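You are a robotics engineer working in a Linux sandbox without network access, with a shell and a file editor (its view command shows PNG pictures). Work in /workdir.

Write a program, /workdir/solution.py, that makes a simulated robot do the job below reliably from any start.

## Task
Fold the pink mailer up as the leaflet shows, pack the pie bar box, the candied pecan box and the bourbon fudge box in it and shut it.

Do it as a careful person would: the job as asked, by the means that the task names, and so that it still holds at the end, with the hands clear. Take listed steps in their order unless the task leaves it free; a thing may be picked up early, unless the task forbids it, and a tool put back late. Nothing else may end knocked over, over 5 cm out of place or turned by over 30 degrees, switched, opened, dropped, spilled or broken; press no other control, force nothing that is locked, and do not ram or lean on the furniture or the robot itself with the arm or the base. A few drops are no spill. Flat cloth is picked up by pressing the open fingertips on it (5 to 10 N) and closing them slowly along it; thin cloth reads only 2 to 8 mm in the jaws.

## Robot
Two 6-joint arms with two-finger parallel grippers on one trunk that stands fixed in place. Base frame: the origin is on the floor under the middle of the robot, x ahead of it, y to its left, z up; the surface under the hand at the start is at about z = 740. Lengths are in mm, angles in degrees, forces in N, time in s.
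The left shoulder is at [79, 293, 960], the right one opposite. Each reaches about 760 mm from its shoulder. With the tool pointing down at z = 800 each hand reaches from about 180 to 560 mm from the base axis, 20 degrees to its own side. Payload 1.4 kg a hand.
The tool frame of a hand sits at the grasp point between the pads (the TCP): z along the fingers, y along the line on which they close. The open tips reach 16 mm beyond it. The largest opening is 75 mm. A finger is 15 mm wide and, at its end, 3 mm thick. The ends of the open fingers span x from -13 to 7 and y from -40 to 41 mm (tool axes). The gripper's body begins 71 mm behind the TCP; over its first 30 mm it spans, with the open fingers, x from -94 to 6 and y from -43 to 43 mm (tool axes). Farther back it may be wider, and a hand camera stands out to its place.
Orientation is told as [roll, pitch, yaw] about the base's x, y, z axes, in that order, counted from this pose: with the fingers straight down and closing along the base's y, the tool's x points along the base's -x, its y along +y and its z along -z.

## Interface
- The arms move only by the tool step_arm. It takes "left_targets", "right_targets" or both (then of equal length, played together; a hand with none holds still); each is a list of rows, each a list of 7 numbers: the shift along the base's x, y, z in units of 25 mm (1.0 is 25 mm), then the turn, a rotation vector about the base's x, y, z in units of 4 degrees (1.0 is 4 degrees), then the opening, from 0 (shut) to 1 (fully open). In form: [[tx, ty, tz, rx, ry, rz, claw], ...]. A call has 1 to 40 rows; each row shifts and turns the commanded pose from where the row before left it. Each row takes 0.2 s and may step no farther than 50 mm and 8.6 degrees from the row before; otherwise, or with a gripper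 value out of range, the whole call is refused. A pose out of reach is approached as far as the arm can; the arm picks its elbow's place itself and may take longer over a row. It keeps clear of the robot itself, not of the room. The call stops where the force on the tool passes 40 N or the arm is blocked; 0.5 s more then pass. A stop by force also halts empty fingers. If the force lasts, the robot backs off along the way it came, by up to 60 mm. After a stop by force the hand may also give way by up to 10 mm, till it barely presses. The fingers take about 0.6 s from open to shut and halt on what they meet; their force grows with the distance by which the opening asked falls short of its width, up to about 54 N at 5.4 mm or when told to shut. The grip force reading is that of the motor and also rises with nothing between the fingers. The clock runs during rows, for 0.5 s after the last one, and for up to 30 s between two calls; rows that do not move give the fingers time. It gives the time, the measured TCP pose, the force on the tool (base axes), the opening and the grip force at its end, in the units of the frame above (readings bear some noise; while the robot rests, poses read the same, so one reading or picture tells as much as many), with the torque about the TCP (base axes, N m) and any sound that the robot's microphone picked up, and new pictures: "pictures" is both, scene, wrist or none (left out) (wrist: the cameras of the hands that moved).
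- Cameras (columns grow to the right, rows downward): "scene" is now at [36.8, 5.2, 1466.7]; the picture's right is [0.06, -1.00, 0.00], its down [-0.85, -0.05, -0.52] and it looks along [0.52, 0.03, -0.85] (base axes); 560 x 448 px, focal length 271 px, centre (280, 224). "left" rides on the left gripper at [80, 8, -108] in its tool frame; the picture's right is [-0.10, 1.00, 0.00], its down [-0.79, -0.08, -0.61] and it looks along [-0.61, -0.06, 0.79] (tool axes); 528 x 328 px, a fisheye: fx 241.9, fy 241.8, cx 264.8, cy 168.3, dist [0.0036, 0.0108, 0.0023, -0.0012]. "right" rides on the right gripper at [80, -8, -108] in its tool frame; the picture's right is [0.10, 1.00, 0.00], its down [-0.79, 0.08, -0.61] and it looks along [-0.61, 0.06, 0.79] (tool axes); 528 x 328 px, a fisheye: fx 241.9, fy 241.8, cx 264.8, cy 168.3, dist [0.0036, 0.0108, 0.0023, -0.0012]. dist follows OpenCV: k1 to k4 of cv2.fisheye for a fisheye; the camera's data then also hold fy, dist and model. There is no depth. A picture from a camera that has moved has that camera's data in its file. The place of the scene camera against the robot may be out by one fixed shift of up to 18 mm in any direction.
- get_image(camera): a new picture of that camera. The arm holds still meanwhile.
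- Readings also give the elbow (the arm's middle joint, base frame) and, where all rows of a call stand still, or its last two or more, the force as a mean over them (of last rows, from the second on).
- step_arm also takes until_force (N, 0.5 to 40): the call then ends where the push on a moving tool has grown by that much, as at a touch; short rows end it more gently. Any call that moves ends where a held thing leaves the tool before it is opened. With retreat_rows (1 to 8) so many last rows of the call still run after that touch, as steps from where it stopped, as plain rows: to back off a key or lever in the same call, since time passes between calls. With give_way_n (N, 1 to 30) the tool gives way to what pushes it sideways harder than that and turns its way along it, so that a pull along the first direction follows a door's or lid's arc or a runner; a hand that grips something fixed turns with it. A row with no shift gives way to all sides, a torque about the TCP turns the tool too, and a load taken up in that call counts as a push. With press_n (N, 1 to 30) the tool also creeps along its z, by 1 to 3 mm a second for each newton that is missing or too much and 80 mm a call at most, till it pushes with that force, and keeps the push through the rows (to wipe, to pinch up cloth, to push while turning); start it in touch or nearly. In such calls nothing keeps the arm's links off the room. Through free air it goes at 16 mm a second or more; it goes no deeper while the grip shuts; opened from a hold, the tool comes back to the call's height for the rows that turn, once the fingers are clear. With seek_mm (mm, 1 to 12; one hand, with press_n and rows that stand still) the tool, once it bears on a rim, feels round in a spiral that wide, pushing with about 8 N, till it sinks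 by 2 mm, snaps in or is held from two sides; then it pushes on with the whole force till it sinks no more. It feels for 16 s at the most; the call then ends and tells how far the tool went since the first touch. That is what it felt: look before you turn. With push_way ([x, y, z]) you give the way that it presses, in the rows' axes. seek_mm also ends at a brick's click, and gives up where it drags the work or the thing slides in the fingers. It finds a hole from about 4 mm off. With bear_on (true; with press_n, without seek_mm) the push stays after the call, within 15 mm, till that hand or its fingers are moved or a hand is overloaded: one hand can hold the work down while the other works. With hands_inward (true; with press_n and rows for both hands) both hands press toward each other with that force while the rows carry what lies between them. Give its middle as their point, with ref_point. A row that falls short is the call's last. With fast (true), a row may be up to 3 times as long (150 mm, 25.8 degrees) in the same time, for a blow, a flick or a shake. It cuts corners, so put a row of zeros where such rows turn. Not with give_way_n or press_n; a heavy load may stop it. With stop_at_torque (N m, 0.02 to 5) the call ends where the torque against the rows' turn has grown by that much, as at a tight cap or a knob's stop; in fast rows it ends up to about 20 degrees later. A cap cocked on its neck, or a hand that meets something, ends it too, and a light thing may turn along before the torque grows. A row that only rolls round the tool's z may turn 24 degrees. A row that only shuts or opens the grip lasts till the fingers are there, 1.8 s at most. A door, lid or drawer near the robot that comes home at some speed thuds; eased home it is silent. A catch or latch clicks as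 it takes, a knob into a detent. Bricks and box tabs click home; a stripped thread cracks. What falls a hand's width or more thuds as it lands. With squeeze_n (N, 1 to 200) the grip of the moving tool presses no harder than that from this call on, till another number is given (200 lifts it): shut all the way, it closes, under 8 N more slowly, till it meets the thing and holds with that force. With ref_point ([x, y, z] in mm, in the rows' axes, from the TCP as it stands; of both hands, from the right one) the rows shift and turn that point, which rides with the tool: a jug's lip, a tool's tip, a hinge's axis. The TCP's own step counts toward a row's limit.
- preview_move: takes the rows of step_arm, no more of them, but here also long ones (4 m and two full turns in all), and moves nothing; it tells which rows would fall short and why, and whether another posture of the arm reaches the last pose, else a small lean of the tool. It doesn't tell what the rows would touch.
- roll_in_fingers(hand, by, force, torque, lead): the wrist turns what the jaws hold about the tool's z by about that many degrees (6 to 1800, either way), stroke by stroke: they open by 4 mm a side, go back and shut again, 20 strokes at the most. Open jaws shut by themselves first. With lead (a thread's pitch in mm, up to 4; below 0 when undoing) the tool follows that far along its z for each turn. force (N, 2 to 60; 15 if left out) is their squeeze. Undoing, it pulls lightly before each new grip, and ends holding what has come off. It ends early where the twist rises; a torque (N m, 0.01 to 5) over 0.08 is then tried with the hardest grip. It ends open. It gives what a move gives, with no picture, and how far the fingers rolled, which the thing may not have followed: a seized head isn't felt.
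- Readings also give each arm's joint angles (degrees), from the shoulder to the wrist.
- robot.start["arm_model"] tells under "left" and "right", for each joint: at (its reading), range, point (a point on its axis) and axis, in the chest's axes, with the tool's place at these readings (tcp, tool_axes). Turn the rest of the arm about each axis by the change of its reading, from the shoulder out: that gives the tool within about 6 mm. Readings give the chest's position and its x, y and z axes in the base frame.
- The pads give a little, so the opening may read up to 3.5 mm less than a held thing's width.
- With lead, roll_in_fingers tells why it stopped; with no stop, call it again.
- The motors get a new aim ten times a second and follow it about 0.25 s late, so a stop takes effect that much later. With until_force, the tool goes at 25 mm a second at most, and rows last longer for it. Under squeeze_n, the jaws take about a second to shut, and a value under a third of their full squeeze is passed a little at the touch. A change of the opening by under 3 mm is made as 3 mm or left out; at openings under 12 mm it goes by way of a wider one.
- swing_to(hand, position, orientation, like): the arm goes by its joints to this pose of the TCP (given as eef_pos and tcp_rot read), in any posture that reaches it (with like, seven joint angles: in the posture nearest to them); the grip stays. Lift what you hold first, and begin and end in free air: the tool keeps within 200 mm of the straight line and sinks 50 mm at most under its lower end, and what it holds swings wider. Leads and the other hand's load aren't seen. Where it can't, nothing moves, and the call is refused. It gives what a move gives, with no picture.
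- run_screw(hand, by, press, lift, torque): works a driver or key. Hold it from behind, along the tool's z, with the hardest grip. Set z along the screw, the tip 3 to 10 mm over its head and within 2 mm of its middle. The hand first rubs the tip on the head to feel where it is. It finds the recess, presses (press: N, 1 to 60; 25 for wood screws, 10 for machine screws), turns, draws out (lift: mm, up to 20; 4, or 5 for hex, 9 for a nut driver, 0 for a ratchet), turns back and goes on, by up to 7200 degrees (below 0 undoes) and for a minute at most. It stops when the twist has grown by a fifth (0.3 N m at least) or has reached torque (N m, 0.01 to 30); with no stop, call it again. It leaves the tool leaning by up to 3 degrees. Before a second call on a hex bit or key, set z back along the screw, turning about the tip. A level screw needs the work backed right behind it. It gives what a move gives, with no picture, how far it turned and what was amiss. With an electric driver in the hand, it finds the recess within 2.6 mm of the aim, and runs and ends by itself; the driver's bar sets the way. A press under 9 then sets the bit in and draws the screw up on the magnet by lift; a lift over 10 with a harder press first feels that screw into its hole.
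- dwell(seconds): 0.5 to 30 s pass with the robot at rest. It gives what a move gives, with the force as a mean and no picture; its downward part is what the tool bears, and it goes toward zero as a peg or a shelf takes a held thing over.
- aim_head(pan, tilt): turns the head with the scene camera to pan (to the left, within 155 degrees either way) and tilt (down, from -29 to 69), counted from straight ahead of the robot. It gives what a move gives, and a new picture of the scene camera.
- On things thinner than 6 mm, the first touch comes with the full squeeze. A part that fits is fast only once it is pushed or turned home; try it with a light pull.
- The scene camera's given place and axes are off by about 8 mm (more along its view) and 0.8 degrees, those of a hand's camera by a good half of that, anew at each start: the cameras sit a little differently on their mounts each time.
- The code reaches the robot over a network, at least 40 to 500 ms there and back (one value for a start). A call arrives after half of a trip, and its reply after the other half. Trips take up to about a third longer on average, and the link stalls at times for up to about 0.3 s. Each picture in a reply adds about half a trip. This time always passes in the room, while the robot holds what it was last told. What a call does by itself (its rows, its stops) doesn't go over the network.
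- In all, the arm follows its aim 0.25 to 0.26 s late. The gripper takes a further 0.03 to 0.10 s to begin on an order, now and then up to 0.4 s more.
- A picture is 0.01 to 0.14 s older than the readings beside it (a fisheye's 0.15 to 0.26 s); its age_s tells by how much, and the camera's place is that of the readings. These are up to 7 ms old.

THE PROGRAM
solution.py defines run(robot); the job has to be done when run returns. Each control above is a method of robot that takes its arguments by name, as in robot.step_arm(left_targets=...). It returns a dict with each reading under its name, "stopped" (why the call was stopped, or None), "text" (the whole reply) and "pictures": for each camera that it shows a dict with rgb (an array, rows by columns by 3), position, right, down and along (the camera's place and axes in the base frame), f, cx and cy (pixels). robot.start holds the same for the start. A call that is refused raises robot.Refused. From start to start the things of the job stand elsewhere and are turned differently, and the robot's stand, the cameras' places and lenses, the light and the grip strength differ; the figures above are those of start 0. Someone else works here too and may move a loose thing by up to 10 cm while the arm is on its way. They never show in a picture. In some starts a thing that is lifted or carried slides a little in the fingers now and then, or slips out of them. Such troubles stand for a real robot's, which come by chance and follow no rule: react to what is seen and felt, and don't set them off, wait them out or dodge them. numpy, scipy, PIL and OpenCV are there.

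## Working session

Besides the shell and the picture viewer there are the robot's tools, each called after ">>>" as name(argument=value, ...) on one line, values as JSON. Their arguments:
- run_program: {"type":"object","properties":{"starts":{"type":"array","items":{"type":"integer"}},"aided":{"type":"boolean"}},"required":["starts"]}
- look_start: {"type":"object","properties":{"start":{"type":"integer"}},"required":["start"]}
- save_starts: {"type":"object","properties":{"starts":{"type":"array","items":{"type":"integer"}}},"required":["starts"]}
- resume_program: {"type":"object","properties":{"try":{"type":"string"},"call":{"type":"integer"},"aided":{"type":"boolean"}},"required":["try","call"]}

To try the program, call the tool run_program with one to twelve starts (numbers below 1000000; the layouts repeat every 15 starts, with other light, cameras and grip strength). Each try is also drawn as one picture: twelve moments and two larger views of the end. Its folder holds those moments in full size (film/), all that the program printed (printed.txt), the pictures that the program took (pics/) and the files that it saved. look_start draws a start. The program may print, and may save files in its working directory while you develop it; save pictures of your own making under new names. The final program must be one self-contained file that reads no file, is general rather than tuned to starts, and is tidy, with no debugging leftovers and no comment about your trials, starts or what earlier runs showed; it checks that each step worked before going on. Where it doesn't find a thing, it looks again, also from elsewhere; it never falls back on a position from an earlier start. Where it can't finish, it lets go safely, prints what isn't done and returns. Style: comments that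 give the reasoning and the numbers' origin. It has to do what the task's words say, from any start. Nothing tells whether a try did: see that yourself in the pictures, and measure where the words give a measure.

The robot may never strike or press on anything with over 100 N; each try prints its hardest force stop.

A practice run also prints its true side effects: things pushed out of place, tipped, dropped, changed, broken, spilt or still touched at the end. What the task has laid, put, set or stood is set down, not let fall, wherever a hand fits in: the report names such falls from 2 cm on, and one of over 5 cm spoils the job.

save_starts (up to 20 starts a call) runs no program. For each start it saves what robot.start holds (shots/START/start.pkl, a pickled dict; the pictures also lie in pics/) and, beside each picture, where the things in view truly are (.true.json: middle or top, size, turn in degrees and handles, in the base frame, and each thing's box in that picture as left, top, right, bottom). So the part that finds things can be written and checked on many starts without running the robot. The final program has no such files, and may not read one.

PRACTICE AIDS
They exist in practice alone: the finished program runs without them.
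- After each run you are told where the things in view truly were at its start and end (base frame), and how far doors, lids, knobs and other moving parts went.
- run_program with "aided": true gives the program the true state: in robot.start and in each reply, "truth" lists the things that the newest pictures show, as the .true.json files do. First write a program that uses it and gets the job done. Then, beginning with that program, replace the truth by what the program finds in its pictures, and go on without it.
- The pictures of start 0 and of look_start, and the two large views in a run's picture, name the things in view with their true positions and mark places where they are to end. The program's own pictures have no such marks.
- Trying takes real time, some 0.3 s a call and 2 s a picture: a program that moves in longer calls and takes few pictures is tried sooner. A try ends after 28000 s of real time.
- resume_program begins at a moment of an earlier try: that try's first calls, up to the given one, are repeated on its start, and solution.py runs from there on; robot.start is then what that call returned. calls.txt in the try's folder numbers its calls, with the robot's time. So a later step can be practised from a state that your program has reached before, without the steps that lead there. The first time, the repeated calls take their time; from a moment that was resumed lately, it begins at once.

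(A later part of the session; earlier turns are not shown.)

```bash
cd /workdir && cat mk && wc -l src/*.py && cat src/p1.py
```

```text
#!/bin/bash
# mk [CONFIG LINE] ; builds solution.py with the harness.  mk final -> without
cd /workdir
if [ "$1" = final ]; then cat src/p[1-6].py > solution.py; exit; fi
cat src/p[1-6].py src/dbg.py > solution.py; echo "$1" >> solution.py
if [ -n "$2" ]; then python3 - $2 $3 >> solution.py <<'P'
import sys,pickle,base64,glob
L=pickle.load(open(glob.glob('runs/'+sys.argv[1].replace('/','_start'))[0]+'/log.pkl','rb'))
print('RESUME =',base64.b64encode([r for r in L if r['n']==int(sys.argv[2])][0]['snap']))
P
fi
python3 -m py_compile solution.py
  107 src/dbg.py
  221 src/p1.py
  321 src/p2.py
  149 src/p3.py
  387 src/p4.py
  383 src/p5.py
   64 src/p6.py
 1632 total
"""Fold a flat roll-end mailer, pack three small boxes in it and shut it.

Plan
  1. Find the flat blank and use its known outline to calibrate both arms and all three cameras.
  2. Put the goods out of the way, then fold in the leaflet's order: front and back walls, ears,
     side walls with their inner walls and tabs, lid wings.
  3. Pack the goods side by side and shut the lid with wings and tuck flap inside.
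After every step both hands withdraw and the three cameras measure the mailer's place and all its
creases. The next step is chosen from that measurement, so a step that failed is simply done again.

Units: mm, degrees, N. "Box frame": origin under the middle of the mailer's floor, X toward the lid,
Y to its left, Z up from the table. A side s is +1 for left and -1 for right.
"""
import contextlib
import copy
import re

import cv2
import numpy as np
from scipy.spatial.transform import Rotation

# ------------------------------------------------------------------------------------- geometry


def V(*a):
    return np.array(a, float)


def unit(v):
    return v / np.linalg.norm(v)


def cos(a):
    return np.cos(np.radians(a))


def sin(a):
    return np.sin(np.radians(a))


def wrap(a):
    return (a + 180) % 360 - 180


def rv(*v):
    """Rotation matrix of a rotation vector in degrees."""
    return cv2.Rodrigues(np.radians(V(*v)))[0]


def to_rv(R):
    return np.degrees(Rotation.from_matrix(R).as_rotvec())


def yawed(a):
    return rv(0, 0, a)


UP = V(0, 0, 1)
DOWNWARD = np.diag([-1., 1., -1.])      # tool axes with the fingers straight down
HAND = {1: 'left', -1: 'right'}
TIP = V(1, 0, 16)                       # fingertips in the tool frame
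TABLE = 740.
CARD = 2.6                              # thickness of the board


def lean(s, tilt, fwd=0, yaw=0):
    """Tool axes: turned inward by yaw, then leaning out to side s by tilt and pointing ahead by fwd."""
    return rv(-s * tilt, -fwd, 0) @ yawed(-s * yaw) @ DOWNWARD


def square(s, tilt, fwd):
    """Like lean, but the jaws close exactly across a crease that runs along X."""
    return rv(-s * tilt, 0, 0) @ rv(0, -fwd, 0) @ DOWNWARD


def _panels():
    """name: (parent, point on the hinge, direction away from it, outline), measured on the flat blank."""
    panels = {
        'floor': (None, None, None, [(-64, -103), (64, -103), (64, 103), (-64, 103)]),
        'front': ('floor', (-64, 0), (-1, 0), [(-64, -100), (-64, 100), (-127, 100), (-127, 12), (-119, 7),
                                               (-117, 0), (-119, -7), (-127, -12), (-127, -100)]),
        'back': ('floor', (64, 0), (1, 0), [(64, -100), (127, -100), (127, 100), (64, 100)]),
        'lid': ('back', (127, 0), (1, 0), [(127, -93), (251, -93), (251, 93), (127, 93)]),
        'tuck': ('lid', (251, 0), (1, 0), [(251, -87), (290, -87), (303, -78), (308, -62), (308, 62),
                                           (303, 78), (290, 87), (251, 87)])}
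    ear = [(66, 100), (125, 100), (122.5, 133), (110, 158.4), (66, 158.4)]
    wing = [(128, 92), (246.5, 92), (226, 145.5), (190, 146), (175, 142), (155, 130), (137.5, 113.5)]
    for s, side in HAND.items():
        for name, parent, y, outline in (
                ('front ear', 'front', 100, [(-x, y) for x, y in ear]),
                ('back ear', 'back', 100, ear),
                ('wing', 'lid', 92, wing),
                ('outer', 'floor', 103, [(-64, 103), (64, 103), (64, 166), (-64, 166)]),
                ('top', side + ' outer', 166, [(-62, 166), (62, 166), (62, 173), (-62, 173)]),
                ('inner', side + ' top', 173, [(-61, 173), (61, 173), (59.5, 233.5), (-59.5, 233.5)])):
            panels[f'{side} {name}'] = (parent, (0, s * y), (0, s), [(x, s * y) for x, y in outline])
    return panels


PANELS = _panels()
NAMES = list(PANELS)
PARENT = [NAMES.index(p[0]) if p[0] else -1 for p in PANELS.values()]
HINGE = np.array([(*(p[1] or (0, 0)), 0) for p in PANELS.values()], float)
AXIS = np.array([(p[2][1], -p[2][0], 0) if p[2] else (0, 0, 0) for p in PANELS.values()], float)


class Box:
    """The mailer's state: x, y, yaw, then the angle of each panel against its parent."""

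    def __init__(self, pose=(0, 0, 0)):
        self.state = np.r_[pose, np.zeros(len(NAMES) - 1)]

    def __getitem__(self, name):
        return self.state[2 + NAMES.index(name)]

    def __setitem__(self, name, angle):
        self.state[2 + NAMES.index(name)] = angle

    @property
    def pose(self):
        return self.state[:3]

    @property
    def axes(self):
        return yawed(self.state[2])

    def but(self, pose=None, **angles):
        box = copy.deepcopy(self)
        if pose is not None:
            box.state[:3] = pose
        for name, angle in angles.items():
            box[name] = angle
        return box

    def to_base(self, p):
        return V(*self.state[:2], TABLE) + np.asarray(p, float) @ self.axes.T

    def from_base(self, p):
        return (p - V(*self.state[:2], TABLE)) @ self.axes

    def frames(self):
        """For each panel the rotation and shift that take its flat coordinates to the base frame."""
        Rs, ts = [self.axes], [self.to_base((0, 0, CARD / 2))]
        for k in range(1, len(NAMES)):
            R, t, Q = Rs[PARENT[k]], ts[PARENT[k]], rv(*AXIS[k] * self.state[2 + k])
            Rs.append(R @ Q)
            ts.append(t + R @ (HINGE[k] - Q @ HINGE[k]))
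        return np.array(Rs), np.array(ts)

    def on(self, name, *p):
        """Box-frame place of the point that lies at p when the panel is flat."""
        Rs, ts = self.frames()
        k = NAMES.index(name)
        return self.from_base(Rs[k] @ V(*p) + ts[k])


class Arm:
    """Kinematics of one arm from the robot's own model."""

    def __init__(self, start, hand):
        model = start['arm_model'][hand]
        chest, origin = np.array(start['chest axes'], float).T, V(*start['chest position'])
        self.used = [i for i, r in enumerate(model['range']) if r[1] > r[0]]
        self.q0, self.limits, points, axes = (np.array(model[k], float)[self.used]
                                              for k in ('at', 'range', 'point', 'axis'))
        self.points = points @ chest.T + origin
        self.axes = np.array([unit(chest @ a) for a in axes])
        self.p0 = chest @ model['tcp'] + origin
        self.R0 = Rotation.from_matrix(chest @ np.array(model['tool_axes']).T).as_matrix()
        self.offsets = np.zeros(6)      # true joint angles less their readings

    def fk(self, q):
        """TCP, tool axes, and a point and the direction of each joint's axis."""
        R, t, points, axes = np.eye(3), np.zeros(3), [], []
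        for axis, point, angle in zip(self.axes, self.points, q - self.q0):
            points.append(R @ point + t)
            axes.append(R @ axis)
            Q = rv(*axis * angle)
            R, t = R @ Q, t + R @ (point - Q @ point)
        return R @ self.p0 + t, R @ self.R0, np.array(points), np.array(axes)

    def ik(self, p, R, q):
        """Damped least squares from q; gives the joints and the miss (mm; 1 rad counts 200 mm)."""
        for _ in range(40):
            p1, R1, points, axes = self.fk(q)
            miss = np.r_[p - p1, 200 * np.radians(to_rv(R @ R1.T))]
            if np.linalg.norm(miss) < .05:
                break
            J = np.vstack([np.cross(axes, p1 - points).T, 200 * axes.T])
            d = np.degrees(np.linalg.solve(J.T @ J + 25 * np.eye(6), J.T @ miss))
            q = np.clip(q + d * min(1, 20 / (abs(d).max() + 1e-9)), *self.limits.T)
        return q, np.linalg.norm(miss)

    def shifted(self, p, R, q, dq):
        """The pose (p, R) near joints q after these joints have turned by dq."""
        (p1, R1), (p2, R2) = self.fk(q)[:2], self.fk(q + dq)[:2]
        return p + p2 - p1, R2 @ R1.T @ R

    def slack(self, way):
        """Degrees to the nearest joint stop in this pose, below 0 if it is out of reach.

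        The elbow's last 15 degrees are not counted: a straight arm cannot push."""
        q, miss = self.ik(way.tcp(), way.R, self.q0)
        room = np.minimum(q - self.limits[:, 0], self.limits[:, 1] - q) - V(0, 0, 15, 0, 0, 0)
        return -miss if miss > 1 else room.min()


class Way:
    """A waypoint: tip place p, tool axes R, opening w, and the force F to put on the work.

    p is the place of the finger on the tool's +y or -y side (finger = 1, -1) or lies midway (0)."""

    def __init__(self, p, R, w=0., finger=0, F=(0, 0, 0)):
        self.p, self.R, self.w, self.finger, self.F = V(*p), R, w, finger, V(*F)

    def tcp(self):
        return self.p - self.R @ (TIP + V(0, self.finger * self.w / 2, 0))

    def but(self, shift=(0, 0, 0), w=None, F=None):
        return Way(self.p + shift, self.R, self.w if w is None else w, self.finger, self.F if F is None else F)
```

```bash
cd /workdir && cat src/p2.py
```

```text
# --------------------------------------------------------------------------------------- vision


class View:
    """One picture with its camera: place p and axes R (right, down, along) in the base frame."""

    def __init__(self, picture, p, R):
        self.p, self.R = p, R
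        self.f = V(picture['f'], picture.get('fy', picture['f']))
        self.centre = V(picture['cx'], picture['cy'])
        self.dist = picture.get('dist')
        rgb = np.asarray(picture['rgb'])
        self.size = V(rgb.shape[1], rgb.shape[0])
        # Differences of log colours depend little on shading; the 12 keeps dark pixels from being noisy.
        self.log = np.log(cv2.GaussianBlur(rgb.astype(np.float32), (0, 0), .7) + 12)
        self.pink = (self.log[..., 0] + self.log[..., 2]) / 2 - self.log[..., 1]
        self.hidden = np.zeros(rgb.shape[:2], np.uint8)
        if self.dist is not None:       # the black corners of a fisheye picture
            black = cv2.morphologyEx((rgb.max(2) < 14).astype(np.uint8), cv2.MORPH_OPEN, np.ones((5, 5)))
            self.hidden = cv2.dilate(black, np.ones((9, 9)))
        self.card = None

    def _bend(self, t):
        return 1 + t * t * np.polyval(np.asarray(self.dist)[::-1], t * t)

    def project(self, P):
        d = (P - self.p) @ self.R
        if self.dist is None:
            return self.centre + self.f * d[..., :2] / np.maximum(d[..., 2:], 20)
        r = np.linalg.norm(d[..., :2], axis=-1, keepdims=True) + 1e-9
        t = np.arctan2(r, d[..., 2:])
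        return self.centre + self.f * d[..., :2] / r * t * self._bend(np.minimum(t, 1.6))

    def rays(self, uv):
        xy = (uv - self.centre) / self.f
        r = np.linalg.norm(xy, axis=-1, keepdims=True) + 1e-9
        t = np.arctan(r) if self.dist is None else r / self._bend(r / self._bend(r))
        return np.concatenate([xy / r * np.sin(t), np.cos(t)], -1) @ self.R.T

    @staticmethod
    def pick(image, uv, outside=0):
        """The image's values at the pixels uv."""
        grid = uv.astype(np.float32).reshape(len(uv), -1, 2)
        values = cv2.remap(image, grid, None, cv2.INTER_LINEAR, borderValue=outside)
        return values.reshape(*uv.shape[:-1], *image.shape[2:])

    def fill(self, outlines, hull=False):
        """Mask of the polygons (or of their convex hulls) whose corners are given in the base frame."""
        mask = np.zeros_like(self.hidden)
        for outline in outlines:
            uv = np.round(self.project(outline) * 8).astype(np.int32)
            cv2.fillPoly(mask, [cv2.convexHull(uv) if hull else uv], 1, shift=3)
        return mask

    def hide(self, solids):
        """Leaves out what these convex solids cover, and rates every other pixel from -1 to 1 for card."""
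        ahead = [P[(P - self.p) @ self.R[:, 2] > 20] for P in solids]
        self.hidden |= cv2.dilate(self.fill([P for P in ahead if len(P) > 2], hull=True), np.ones((5, 5)))
        # Wood is the least pink large surface; the card lies 0.16 to 0.28 above it, grey 0.04.
        wood = np.percentile(self.pink[self.hidden == 0], 20)
        self.card = np.clip((self.pink - wood - .11) / .04, -1, 1) * (self.hidden == 0)


def cuboid(lo, hi):
    return np.array([(x, y, z) for x in (lo[0], hi[0]) for y in (lo[1], hi[1]) for z in (lo[2], hi[2])], float)


def arm_solids(arm, q, width, own_camera):
    """Convex solids round an arm; its own camera sees only the gripper."""
    p, R, joints, _ = arm.fk(q)
    # A finger widens from its tip to its carriage, by 45 degrees on the tool's -x side.
    finger = np.vstack([cuboid((-8, -2, 18), (9, 5, 18)), cuboid((-58, -2, -34), (10, 27, -34)),
                        cuboid((-96, -2, -66), (10, 29, -50))]) + (0, width / 2, 0)
    parts = [finger, finger * (1, -1, 1), cuboid((-96, -45, -90), (10, 45, -54))]
    if own_camera:
        return [P @ R.T + p for P in parts]
    parts += [cuboid((-80, -36, -200), (-8, 36, -86)), cuboid((-10, -22, -140), (104, 22, -104))]
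    ball = np.vstack([cuboid((-.6,) * 3, (.6,) * 3), np.eye(3), -np.eye(3)])
    links = [np.vstack([joints[i] + r * ball, joints[i + 1] + r * ball])
             for i, r in ((1, 70), (2, 60), (3, 62), (4, 50))]
    return [P @ R.T + p for P in parts] + links


PLATE = cuboid((0, -420, 850), (165, 420, 890))         # the plate that the arms stand on


def _outlines():
    """Points every 6 mm along each panel's outline with outward normals, and each panel's convex hull."""
    panel, points, normals, hulls = [], [], [], []
    for k, name in enumerate(NAMES):
        corners = np.array(PANELS[name][3], np.float32)
        if cv2.contourArea(corners, True) < 0:
            corners = corners[::-1]
        for a, b in zip(corners, np.roll(corners, -1, 0)):
            n = max(1, round(np.linalg.norm(b - a) / 6))
            along = unit(b - a)
            for t in (np.arange(n) + .5) / n:
                panel.append(k)
                points.append((*(a + t * (b - a)), 0))
                normals.append((along[1], -along[0], 0))
        hull = cv2.convexHull(corners)[:, 0].astype(float)
        out = np.array([unit(e)[::-1] * (1, -1) for e in np.roll(hull, -1, 0) - hull])
        hulls.append((out.T, (out * hull).sum(1)))
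    return np.array(panel), np.array(points, float), np.array(normals, float), hulls


EDGE_PANEL, EDGE_POINT, EDGE_NORMAL, HULLS = _outlines()
EDGE_SPLIT = np.flatnonzero(np.diff(EDGE_PANEL)) + 1
MOVES = np.eye(len(NAMES), dtype=bool)                  # MOVES[k, j]: panel k swings with crease j
for _k in range(1, len(NAMES)):
    MOVES[_k] |= MOVES[PARENT[_k]]


def outline_points(Rs, ts):
    return np.einsum('nij,nj->ni', Rs[EDGE_PANEL], EDGE_POINT) + ts[EDGE_PANEL]


def outlines(box):
    return np.split(outline_points(*box.frames()), EDGE_SPLIT)


def overlap(views, box):
    """Card pixels less other pixels inside the mailer's silhouette, summed over the views."""
    polygons = outlines(box)
    return sum(float(np.vdot(view.fill(polygons).astype(np.float32), view.card)) for view in views)


def cast(Rs, ts, eye, rays):
    """Distance along each ray to the first panel that it meets, and that panel (-1: none)."""
    far, hit = np.full(len(rays), np.inf), np.full(len(rays), -1)
    for k, (R, t, (normals, reach)) in enumerate(zip(Rs, ts, HULLS)):
        o, d = (eye - t) @ R, rays @ R
        u = (np.sign(o[2]) * CARD / 2 - o[2]) / (d[:, 2] + 1e-12)
        met = (u > 0) & (u < far) & ((o[:2] + u[:, None] * d[:, :2]) @ normals < reach + .4).all(1)
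        far[met], hit[met] = u[met], k
    return far, hit


def visible_edges(view, Rs, ts):
    """Outline points that the view shows: place, pixel, outward normal, panel, whether card lies behind."""
    R = Rs[EDGE_PANEL]
    X = outline_points(Rs, ts)
    facing = ((view.p - X) * R[:, :, 2]).sum(1)
    X = X + np.sign(facing)[:, None] * R[:, :, 2] * CARD / 2
    out = np.einsum('nij,nj->ni', R, EDGE_NORMAL)
    uv, distance = view.project(X), np.linalg.norm(X - view.p, axis=1)
    along = view.project(X + np.cross(R[:, :, 2], out)) - uv
    n = along[:, ::-1] * (1, -1) / (np.linalg.norm(along, axis=1, keepdims=True) + 1e-9)
    n *= np.sign((n * (view.project(X + out) - uv)).sum(1))[:, None]
    far, hit = cast(Rs, ts, view.p, view.rays(np.clip(np.r_[uv - 1.5 * n, uv + 2.5 * n], 0, view.size)))
    inside, beyond = np.split(hit, 2)
    flush = (abs((R[:, :, 2] * Rs[beyond, :, 2]).sum(1)) > .97) & (far[len(X):] < distance + 12)
    shown = ((inside == EDGE_PANEL) & ~flush & (abs(facing) > .06 * distance)
             & (uv > 4).all(1) & (uv < view.size - 5).all(1) & (view.pick(view.hidden, uv, 1) == 0))
    return X[shown], uv[shown], n[shown], EDGE_PANEL[shown], beyond[shown] >= 0


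def seek_edges(view, uv, n, inner, reach):
    """Looks along the normals for the edge; gives its offset in pixels and its strength.

    Against the table an edge is a drop in pinkness; against other card it is a step in brightness."""
    steps = np.arange(-reach - 2, reach + 3.)
    line = uv[:, None] + steps[:, None] * n[:, None]

    def drop(image):
        p = view.pick(image, line)
        return (p[:, :-4] + p[:, 1:-3] - p[:, 3:-1] - p[:, 4:]) / 2

    r = drop(view.pink) / .2
    r = np.where(inner[:, None], np.maximum(r, abs(drop(view.log[..., 0])) / .3), r)
    hidden = view.pick(view.hidden, line, 1) > 0
    r[hidden[:, :-4] | hidden[:, 4:]] = 0
    near = np.exp(-.5 * (steps[2:-2] / reach) ** 2)
    i = ((np.minimum(r, 1) + .2 * r) * near)[:, 1:-1].argmax(1) + 1
    a, b, c = (r[np.arange(len(i)), i + k] for k in (-1, 0, 1))
    return steps[2:-2][i] + np.clip((a - c) / (2 * np.minimum(a - 2 * b + c, -1e-6)), -1, 1), b


def fit_edges(views, box, spread, play, reaches):
    """Robust least squares of the mailer's state and of a small shift of each camera on the edges seen.

    spread and play are the standard deviations expected of the state and of a camera (mm, degrees).
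    Box and views are changed. Gives the edges' information matrix and the share of the silhouette matched."""
    m = len(box.state)
    prior = np.diag(1 / np.r_[spread, np.tile(np.repeat(play, 3), len(views))] ** 2)
    total = np.zeros(len(prior))
    for reach in reaches:
        Rs, ts = box.frames()
        hinges, axes = np.einsum('kij,kj->ki', Rs, HINGE) + ts, np.einsum('kij,kj->ki', Rs, AXIS)
        axes[0] = UP
        rows = []
        for i, view in enumerate(views):
            X, uv, n, panel, inner = visible_edges(view, Rs, ts)
            if not len(X):
                continue
            offset, strength = seek_edges(view, uv, n, inner, reach)
            G = np.stack([((view.project(X + e / 10) - uv) * n).sum(1) * 10 for e in np.eye(3)], 1)
            J = np.zeros((len(X), len(prior)))
            J[:, :2] = G[:, :2]
            J[:, 2:m] = np.radians((np.cross(axes, X[:, None] - hinges) * G[:, None]).sum(2)) * MOVES[panel]
            J[:, m + 6 * i:m + 6 * i + 6] = -np.c_[G, np.radians(np.cross(X - view.p, G))]
            rows.append((J, offset, strength, inner))
        if not rows:
            return 0 * prior, 0
        J, offset, strength, inner = map(np.concatenate, zip(*rows))
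        trust = np.clip((strength - .2) / .3, 0, 1) * np.where(inner, .3, 1) / 4     # 2 px for a good edge
        x = np.zeros(len(prior))
        for k in range(8):
            miss = offset - J @ x
            w = trust / (1 + (miss / max(.8, reach / (2 + 1.2 * k))) ** 2) ** 2
            info = J.T @ (J * w[:, None])
            x = np.linalg.solve(info + prior, J.T @ (w * offset) - prior @ total)
        total += x
        box.state += x[:m]
        for view, d in zip(views, x[m:].reshape(-1, 6)):
            view.p, view.R = view.p + d[:3], rv(*d[3:]) @ view.R
    return info, ((abs(miss) < 1.5) & (strength > .3) & ~inner).sum() / max(40, (~inner).sum())


def climb(score, x, steps, halvings):
    """Coordinate ascent of score from x, in steps that are halved so many times."""
    x, best = V(*x), score(x)
    for size in .5 ** np.arange(halvings + 1):
        for _ in range(12):
            trials = [x + sign * size * d for d in np.diag(steps) for sign in (1, -1)]
            scores = [score(t) for t in trials]
            if max(scores) <= best:
                break
            x, best = trials[int(np.argmax(scores))], max(scores)
    return x, best


def search_pose(views, box):
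    """The mailer's pose from anywhere on the table, for its present shape; views[0] is the scene camera's."""
    view = views[0]
    centres = [P.mean(0) for P in outlines(box.but((0, 0, 0)))]
    probes = np.vstack([c + .75 * (P[::5] - c) for c, P in zip(centres, outlines(box.but((0, 0, 0))))])
    grid = np.array([(x, y, 0) for x in range(220, 700, 15) for y in range(-360, 400, 15)], float)
    card, found = cv2.GaussianBlur(view.card, (0, 0), 1.5), []
    for yaw in range(-180, 180, 10):
        score = view.pick(card, view.project(grid[:, None] + probes @ yawed(yaw).T)).mean(1)
        pose = (*grid[score.argmax(), :2], yaw)
        found.append((overlap(views, box.but(pose)), pose))
    tops = [climb(lambda p: overlap(views, box.but(p)), pose, (12, 12, 4), 2) for _, pose in sorted(found)[-4:]]
    return max(tops, key=lambda top: top[1])[0]


def scan_creases(views, box, names):
    """Tries each named crease over its whole range. The expected angle wins where the views cannot tell."""
    expected = box.but()
    for name in 2 * list(names):
        low = -70 if name == 'lid' else -30 if 'ear' in name else 0
        angles = np.r_[box[name], np.arange(low, 125, 7.)]
        scores = [overlap(views, box.but(**{name: a})) - .6 * abs(a - expected[name]) for a in angles]
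        box[name] = angles[int(np.argmax(scores))]


def lock_on(view, box):
    """Turns a camera that may be off by many degrees until the mailer's silhouette falls on the card."""
    mask, card = (cv2.resize(a.astype(np.float32), None, fx=.25, fy=.25, interpolation=cv2.INTER_AREA)
                  for a in (view.fill(outlines(box)), view.card))
    match = cv2.matchTemplate(np.pad(card, 12), mask, cv2.TM_CCORR)
    du, dv = np.degrees((V(*cv2.minMaxLoc(match)[3]) - 12) * 4 / view.f)
    view.R = view.R @ rv(dv, -du, 0)


GOOD = V(90, 46, 20)                    # length, width and height of each small box
GOODS = ('pie bar', 'candied pecan', 'bourbon fudge')


def good_corners(pose, z=TABLE):
    return cuboid(-GOOD * (.5, .5, 0), GOOD * (.5, .5, 1)) @ yawed(pose[2]).T + (*pose[:2], z)


def colour_map(view, name, box, inside):
    """Rates each pixel from -1 to 1 for the colour of this good, and from 0 to 1 for bare wood.

    Against the wood the pie bar box is redder (pinkness +0.1), the pecan box greener (red -0.3), the fudge box
    lacks blue (yellow +0.5) and the card has more of it (yellow -0.5)."""
    red, yellow = view.log[..., 0] - view.log[..., 1], view.log[..., 1] - view.log[..., 2]
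    shown = (view.hidden == 0) & (cv2.dilate(view.fill(outlines(box)), np.ones((3, 3))) == 0)
    table = view.fill([cuboid((300, -480, TABLE), (680, 540, TABLE))], hull=True).astype(bool) & shown
    red, yellow = red - np.median(red[table]), yellow - np.median(yellow[table])
    rating = {'pie bar': np.min([(red - yellow - .08) / .06, (red + .03) / .04, (yellow + .27) / .05], 0),
              'candied pecan': np.minimum((yellow - red - .09) / .06, (-red - .1) / .06),
              'bourbon fudge': (yellow - .17) / .1}[name]
    if inside:      # only what shows through the mailer's opening
        shown = (view.hidden == 0) & (view.fill([box.to_base(cuboid((-60, -92, 65), (60, 92, 65)))], hull=True) > 0)
        return np.clip(rating, -1, 1) * shown, np.zeros_like(red)
    wood = (abs(red) < .06) & (abs(yellow) < .1)
    return np.clip(rating, -1, 1) * shown, np.where(shown, wood, .6).astype(np.float32)


def find_good(views, name, box, inside=False):
    """Pose (x, y, direction of the long side) of a good on the table or in the mailer, or None.

    views[0] does the search, all views refine it."""
    maps = [colour_map(view, name, box, inside) for view in views]
    px, z = 4, TABLE + CARD * inside
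    xs, ys = np.arange(170, 790, px), np.arange(-580, 660, px)
    plan = np.stack([*np.meshgrid(xs, ys, indexing='ij'), np.full((len(xs), len(ys)), z + 14)], -1)
    colour, wood = (views[0].pick(a, views[0].project(plan)) for a in maps[0])
    u, v = np.mgrid[-20:21, -20:21] * px
    best = (-9,)
    for yaw in range(0, 180, 12):
        # Distance outside the good's rectangle: its colour within, wood in a ring round it.
        d = np.maximum(abs(u * cos(yaw) + v * sin(yaw)) - GOOD[0] / 2, abs(v * cos(yaw) - u * sin(yaw)) - GOOD[1] / 2)
        within, ring = (k.astype(np.float32) / k.sum() for k in (d < 0, (d > 10) & (d < 24)))
        score = cv2.filter2D(colour, -1, within - ring / 2) + cv2.filter2D(wood, -1, ring)
        i, j = np.unravel_index(score.argmax(), score.shape)
        best = max(best, (score[i, j], (xs[i], ys[j], yaw)))

    def masks(pose):
        return [view.fill([good_corners(pose, z)], hull=True) for view in views]

    def match(pose):
        return sum(float((mask * m[0]).sum()) for mask, m in zip(masks(pose), maps))

    pose, score = climb(match, best[1], (6, 6, 8), 3)
    return pose if score > .2 * sum(int(mask.sum()) for mask in masks(pose)) > 0 else None
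```

```bash
cd /workdir && cat src/p3.py
```

```text
# --------------------------------------------------------------------------------------- motion

STIFFNESS = V(300, 350, 400, 13, 15, 9)     # of the joints' servos, N m / rad, measured by pressing on the table


class Failed(Exception):
    """A step did not go as it should; the hands back out and the state is measured anew."""


class Bot:
    """The robot in calibrated coordinates, with what is known of the mailer and the goods."""

    def __init__(self, robot):
        self.robot, self.reply = robot, robot.start
        self.arm = {s: Arm(robot.start, hand) for s, hand in HAND.items()}
        self.mount = {s: np.zeros(6) for s in (1, -1, 0)}       # each camera's shift and turn; 0 is the head's
        self.box = Box()
        self.station = 0            # the box's yaw for which the tool axes given to way() hold as they are
        self.clicks = 0
        self.aim = {s: self.read_pose(s) for s in HAND}
        self.opening = {s: min(75., self.width(s)) for s in HAND}
        self.target = {s: self.here(s) for s in HAND}
        self.busy = 1               # the hand that moved last
        self.grip_point = None      # where the holding fingertip was when the box's place was last updated
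        self.goods = {}             # poses of the goods on the table
        self.packed = {}            # poses, in the box frame, of the goods in the mailer
        self.latched = {s: 0 for s in HAND}     # clicks heard of each inner wall's two tabs
        self.tries = {}

    def read(self, s, name):
        return np.array(self.reply[f'{HAND[s]}_{name}'], float)

    def read_pose(self, s):
        turn = Rotation.from_euler('xyz', self.read(s, 'tcp_rot'), degrees=True).as_matrix()
        return self.read(s, 'eef_pos'), turn @ DOWNWARD

    def joints(self, s):
        return self.read(s, 'joint angles')[self.arm[s].used]

    def width(self, s):
        return float(self.read(s, 'width'))

    def force(self, s):
        return self.read(s, 'ft_force')

    def pose(self, s):
        return self.arm[s].shifted(*self.read_pose(s), self.joints(s), self.arm[s].offsets)

    def tip(self, s, finger=0):
        p, R = self.pose(s)
        return p + R @ (TIP + V(0, finger * self.width(s) / 2, 0))

    def here(self, s):
        return Way(self.tip(s), self.pose(s)[1], self.opening[s])

    def way(self, p, R, w=0., finger=0, F=(0, 0, 0)):
        """A waypoint whose place and force are given in the box frame."""
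        return Way(self.box.to_base(p), yawed(self.box.pose[2] - self.station) @ R, w, finger, self.box.axes @ V(*F))

    def order(self, s, way):
        """The pose to command for a waypoint: beyond it by as much as the soft joints yield to its force."""
        arm = self.arm[s]
        q, _ = arm.ik(way.tcp(), way.R, self.joints(s))
        _, _, points, axes = arm.fk(q)
        torque = np.cross(axes, (way.p - points) / 1000) @ way.F
        return arm.shifted(way.tcp(), way.R, q, np.degrees(torque / STIFFNESS) - arm.offsets)

    def go(self, ways, step=25, turn=6, hold=0, may_stop=False, **options):
        """Moves the hands through their waypoints ({side: Way or list}) together, a row at most step mm and
        turn degrees, then holds for so many rows. Raises Failed on a stop unless may_stop."""
        ways = {s: w if isinstance(w, list) else [w] for s, w in ways.items()}
        rows, legs = {s: [] for s in ways}, []
        self.busy = list(ways)[-1]
        for k in range(max(map(len, ways.values()))):
            leg = {s: w[min(k, len(w) - 1)] for s, w in ways.items()}
            moves = {}
            for s, way in leg.items():
                p, R = self.order(s, way)
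                moves[s] = (p - self.aim[s][0], to_rv(R @ self.aim[s][1].T), self.opening[s], way.w)
                self.aim[s], self.opening[s] = (p, R), way.w
            n = max(int(max(np.linalg.norm(d) / step, np.linalg.norm(r) / turn)) + 1 for d, r, _, _ in moves.values())
            for s, (d, r, w0, w1) in moves.items():
                rows[s] += [[*d / n / 25, *r / n / 4, (w0 + (w1 - w0) * (i + 1) / n) / 75] for i in range(n)]
            legs += [leg] * n
        for s in rows:
            rows[s] += [[0] * 6 + [self.opening[s] / 75]] * hold
        legs += legs[-1:] * hold
        for first in range(0, len(legs), 40):
            call = {HAND[s] + '_targets': [[*map(float, row[:6]), float(np.clip(row[6], 0, 1))]
                                           for row in rows[s][first:first + 40]] for s in rows}
            call.update({k: v for k, v in options.items() if k != 'pictures' or first + 40 >= len(legs)})
            self.reply = self.robot.step_arm(**call)
            self.clicks += self.reply['text'].count('click')
            stopped = self.reply['stopped'] or ('out of reach' if 'out of reach' in self.reply['text'] else '')
            done = min(first + 40, len(legs))
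            if stopped:
                row = re.search(r'row (\d+)', self.reply['stopped'] or self.reply['text'])
                done = min(done, first + int(row.group(1))) if row else done
            self.target.update(legs[done - 1])
            if stopped:
                break
        if not stopped:
            return True
        # After a stop the robot takes the poses that it has reached as its commands.
        for s in HAND if self.reply['stopped'] else ways:
            self.aim[s] = self.read_pose(s)
        if 'held thing' in stopped and not may_stop:
            # A flap that slips from between the jaws ends a call too; it is no obstacle.
            rest = [leg for k, leg in enumerate(legs[done - 1:]) if k == 0 or leg is not legs[done + k - 2]]
            ways = {s: [leg.get(s, self.target[s]) for leg in rest] for s in HAND}
            return self.go(ways, step, turn, hold, **options)
        if not may_stop:
            raise Failed(stopped)
        return False

    def resync(self):
        """Rows are relative, and a stop leaves the command some millimetres from where it is reckoned to be.
        A swing to the reckoned pose makes it exact again. Both hands must be at rest in free air."""
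        for s, hand in HAND.items():
            (p, R), (p1, R1) = self.aim[s], self.read_pose(s)
            if np.linalg.norm(p - p1) > 3 or np.linalg.norm(to_rv(R @ R1.T)) > .9:     # more than friction leaves
                angles = Rotation.from_matrix(R @ DOWNWARD).as_euler('xyz', degrees=True)
                with contextlib.suppress(self.robot.Refused):
                    self.reply = self.robot.swing_to(hand=hand, position=p.tolist(), orientation=angles.tolist(),
                                                     like=self.read(s, 'joint angles').tolist())

    def camera(self, s, picture):
        """Calibrated place and axes of the head's camera (s = 0) or of a hand's."""
        p = V(*picture['position'])
        R = Rotation.from_matrix(np.array([picture[k] for k in ('right', 'down', 'along')]).T).as_matrix()
        if s:
            (p0, R0), (p1, R1) = self.read_pose(s), self.pose(s)
            p, R = p1 + R1 @ R0.T @ (p - p0), R1 @ R0.T @ R
        return p + R @ self.mount[s][:3], R @ rv(*self.mount[s][3:])

    def views(self):
        """The pictures of the last reply, {0: head, 1: left, -1: right}, with the robot masked out."""
        views = {}
        for s, name in ((0, 'scene'), *HAND.items()):
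            picture = self.reply['pictures'].get(name)
            if picture is not None:
                views[s] = View(picture, *self.camera(s, picture))
                solids = [] if s else [PLATE]
                for k, arm in self.arm.items():
                    solids += arm_solids(arm, self.joints(k) + arm.offsets, self.width(k), k == s)
                views[s].hide(solids)
        return views
```

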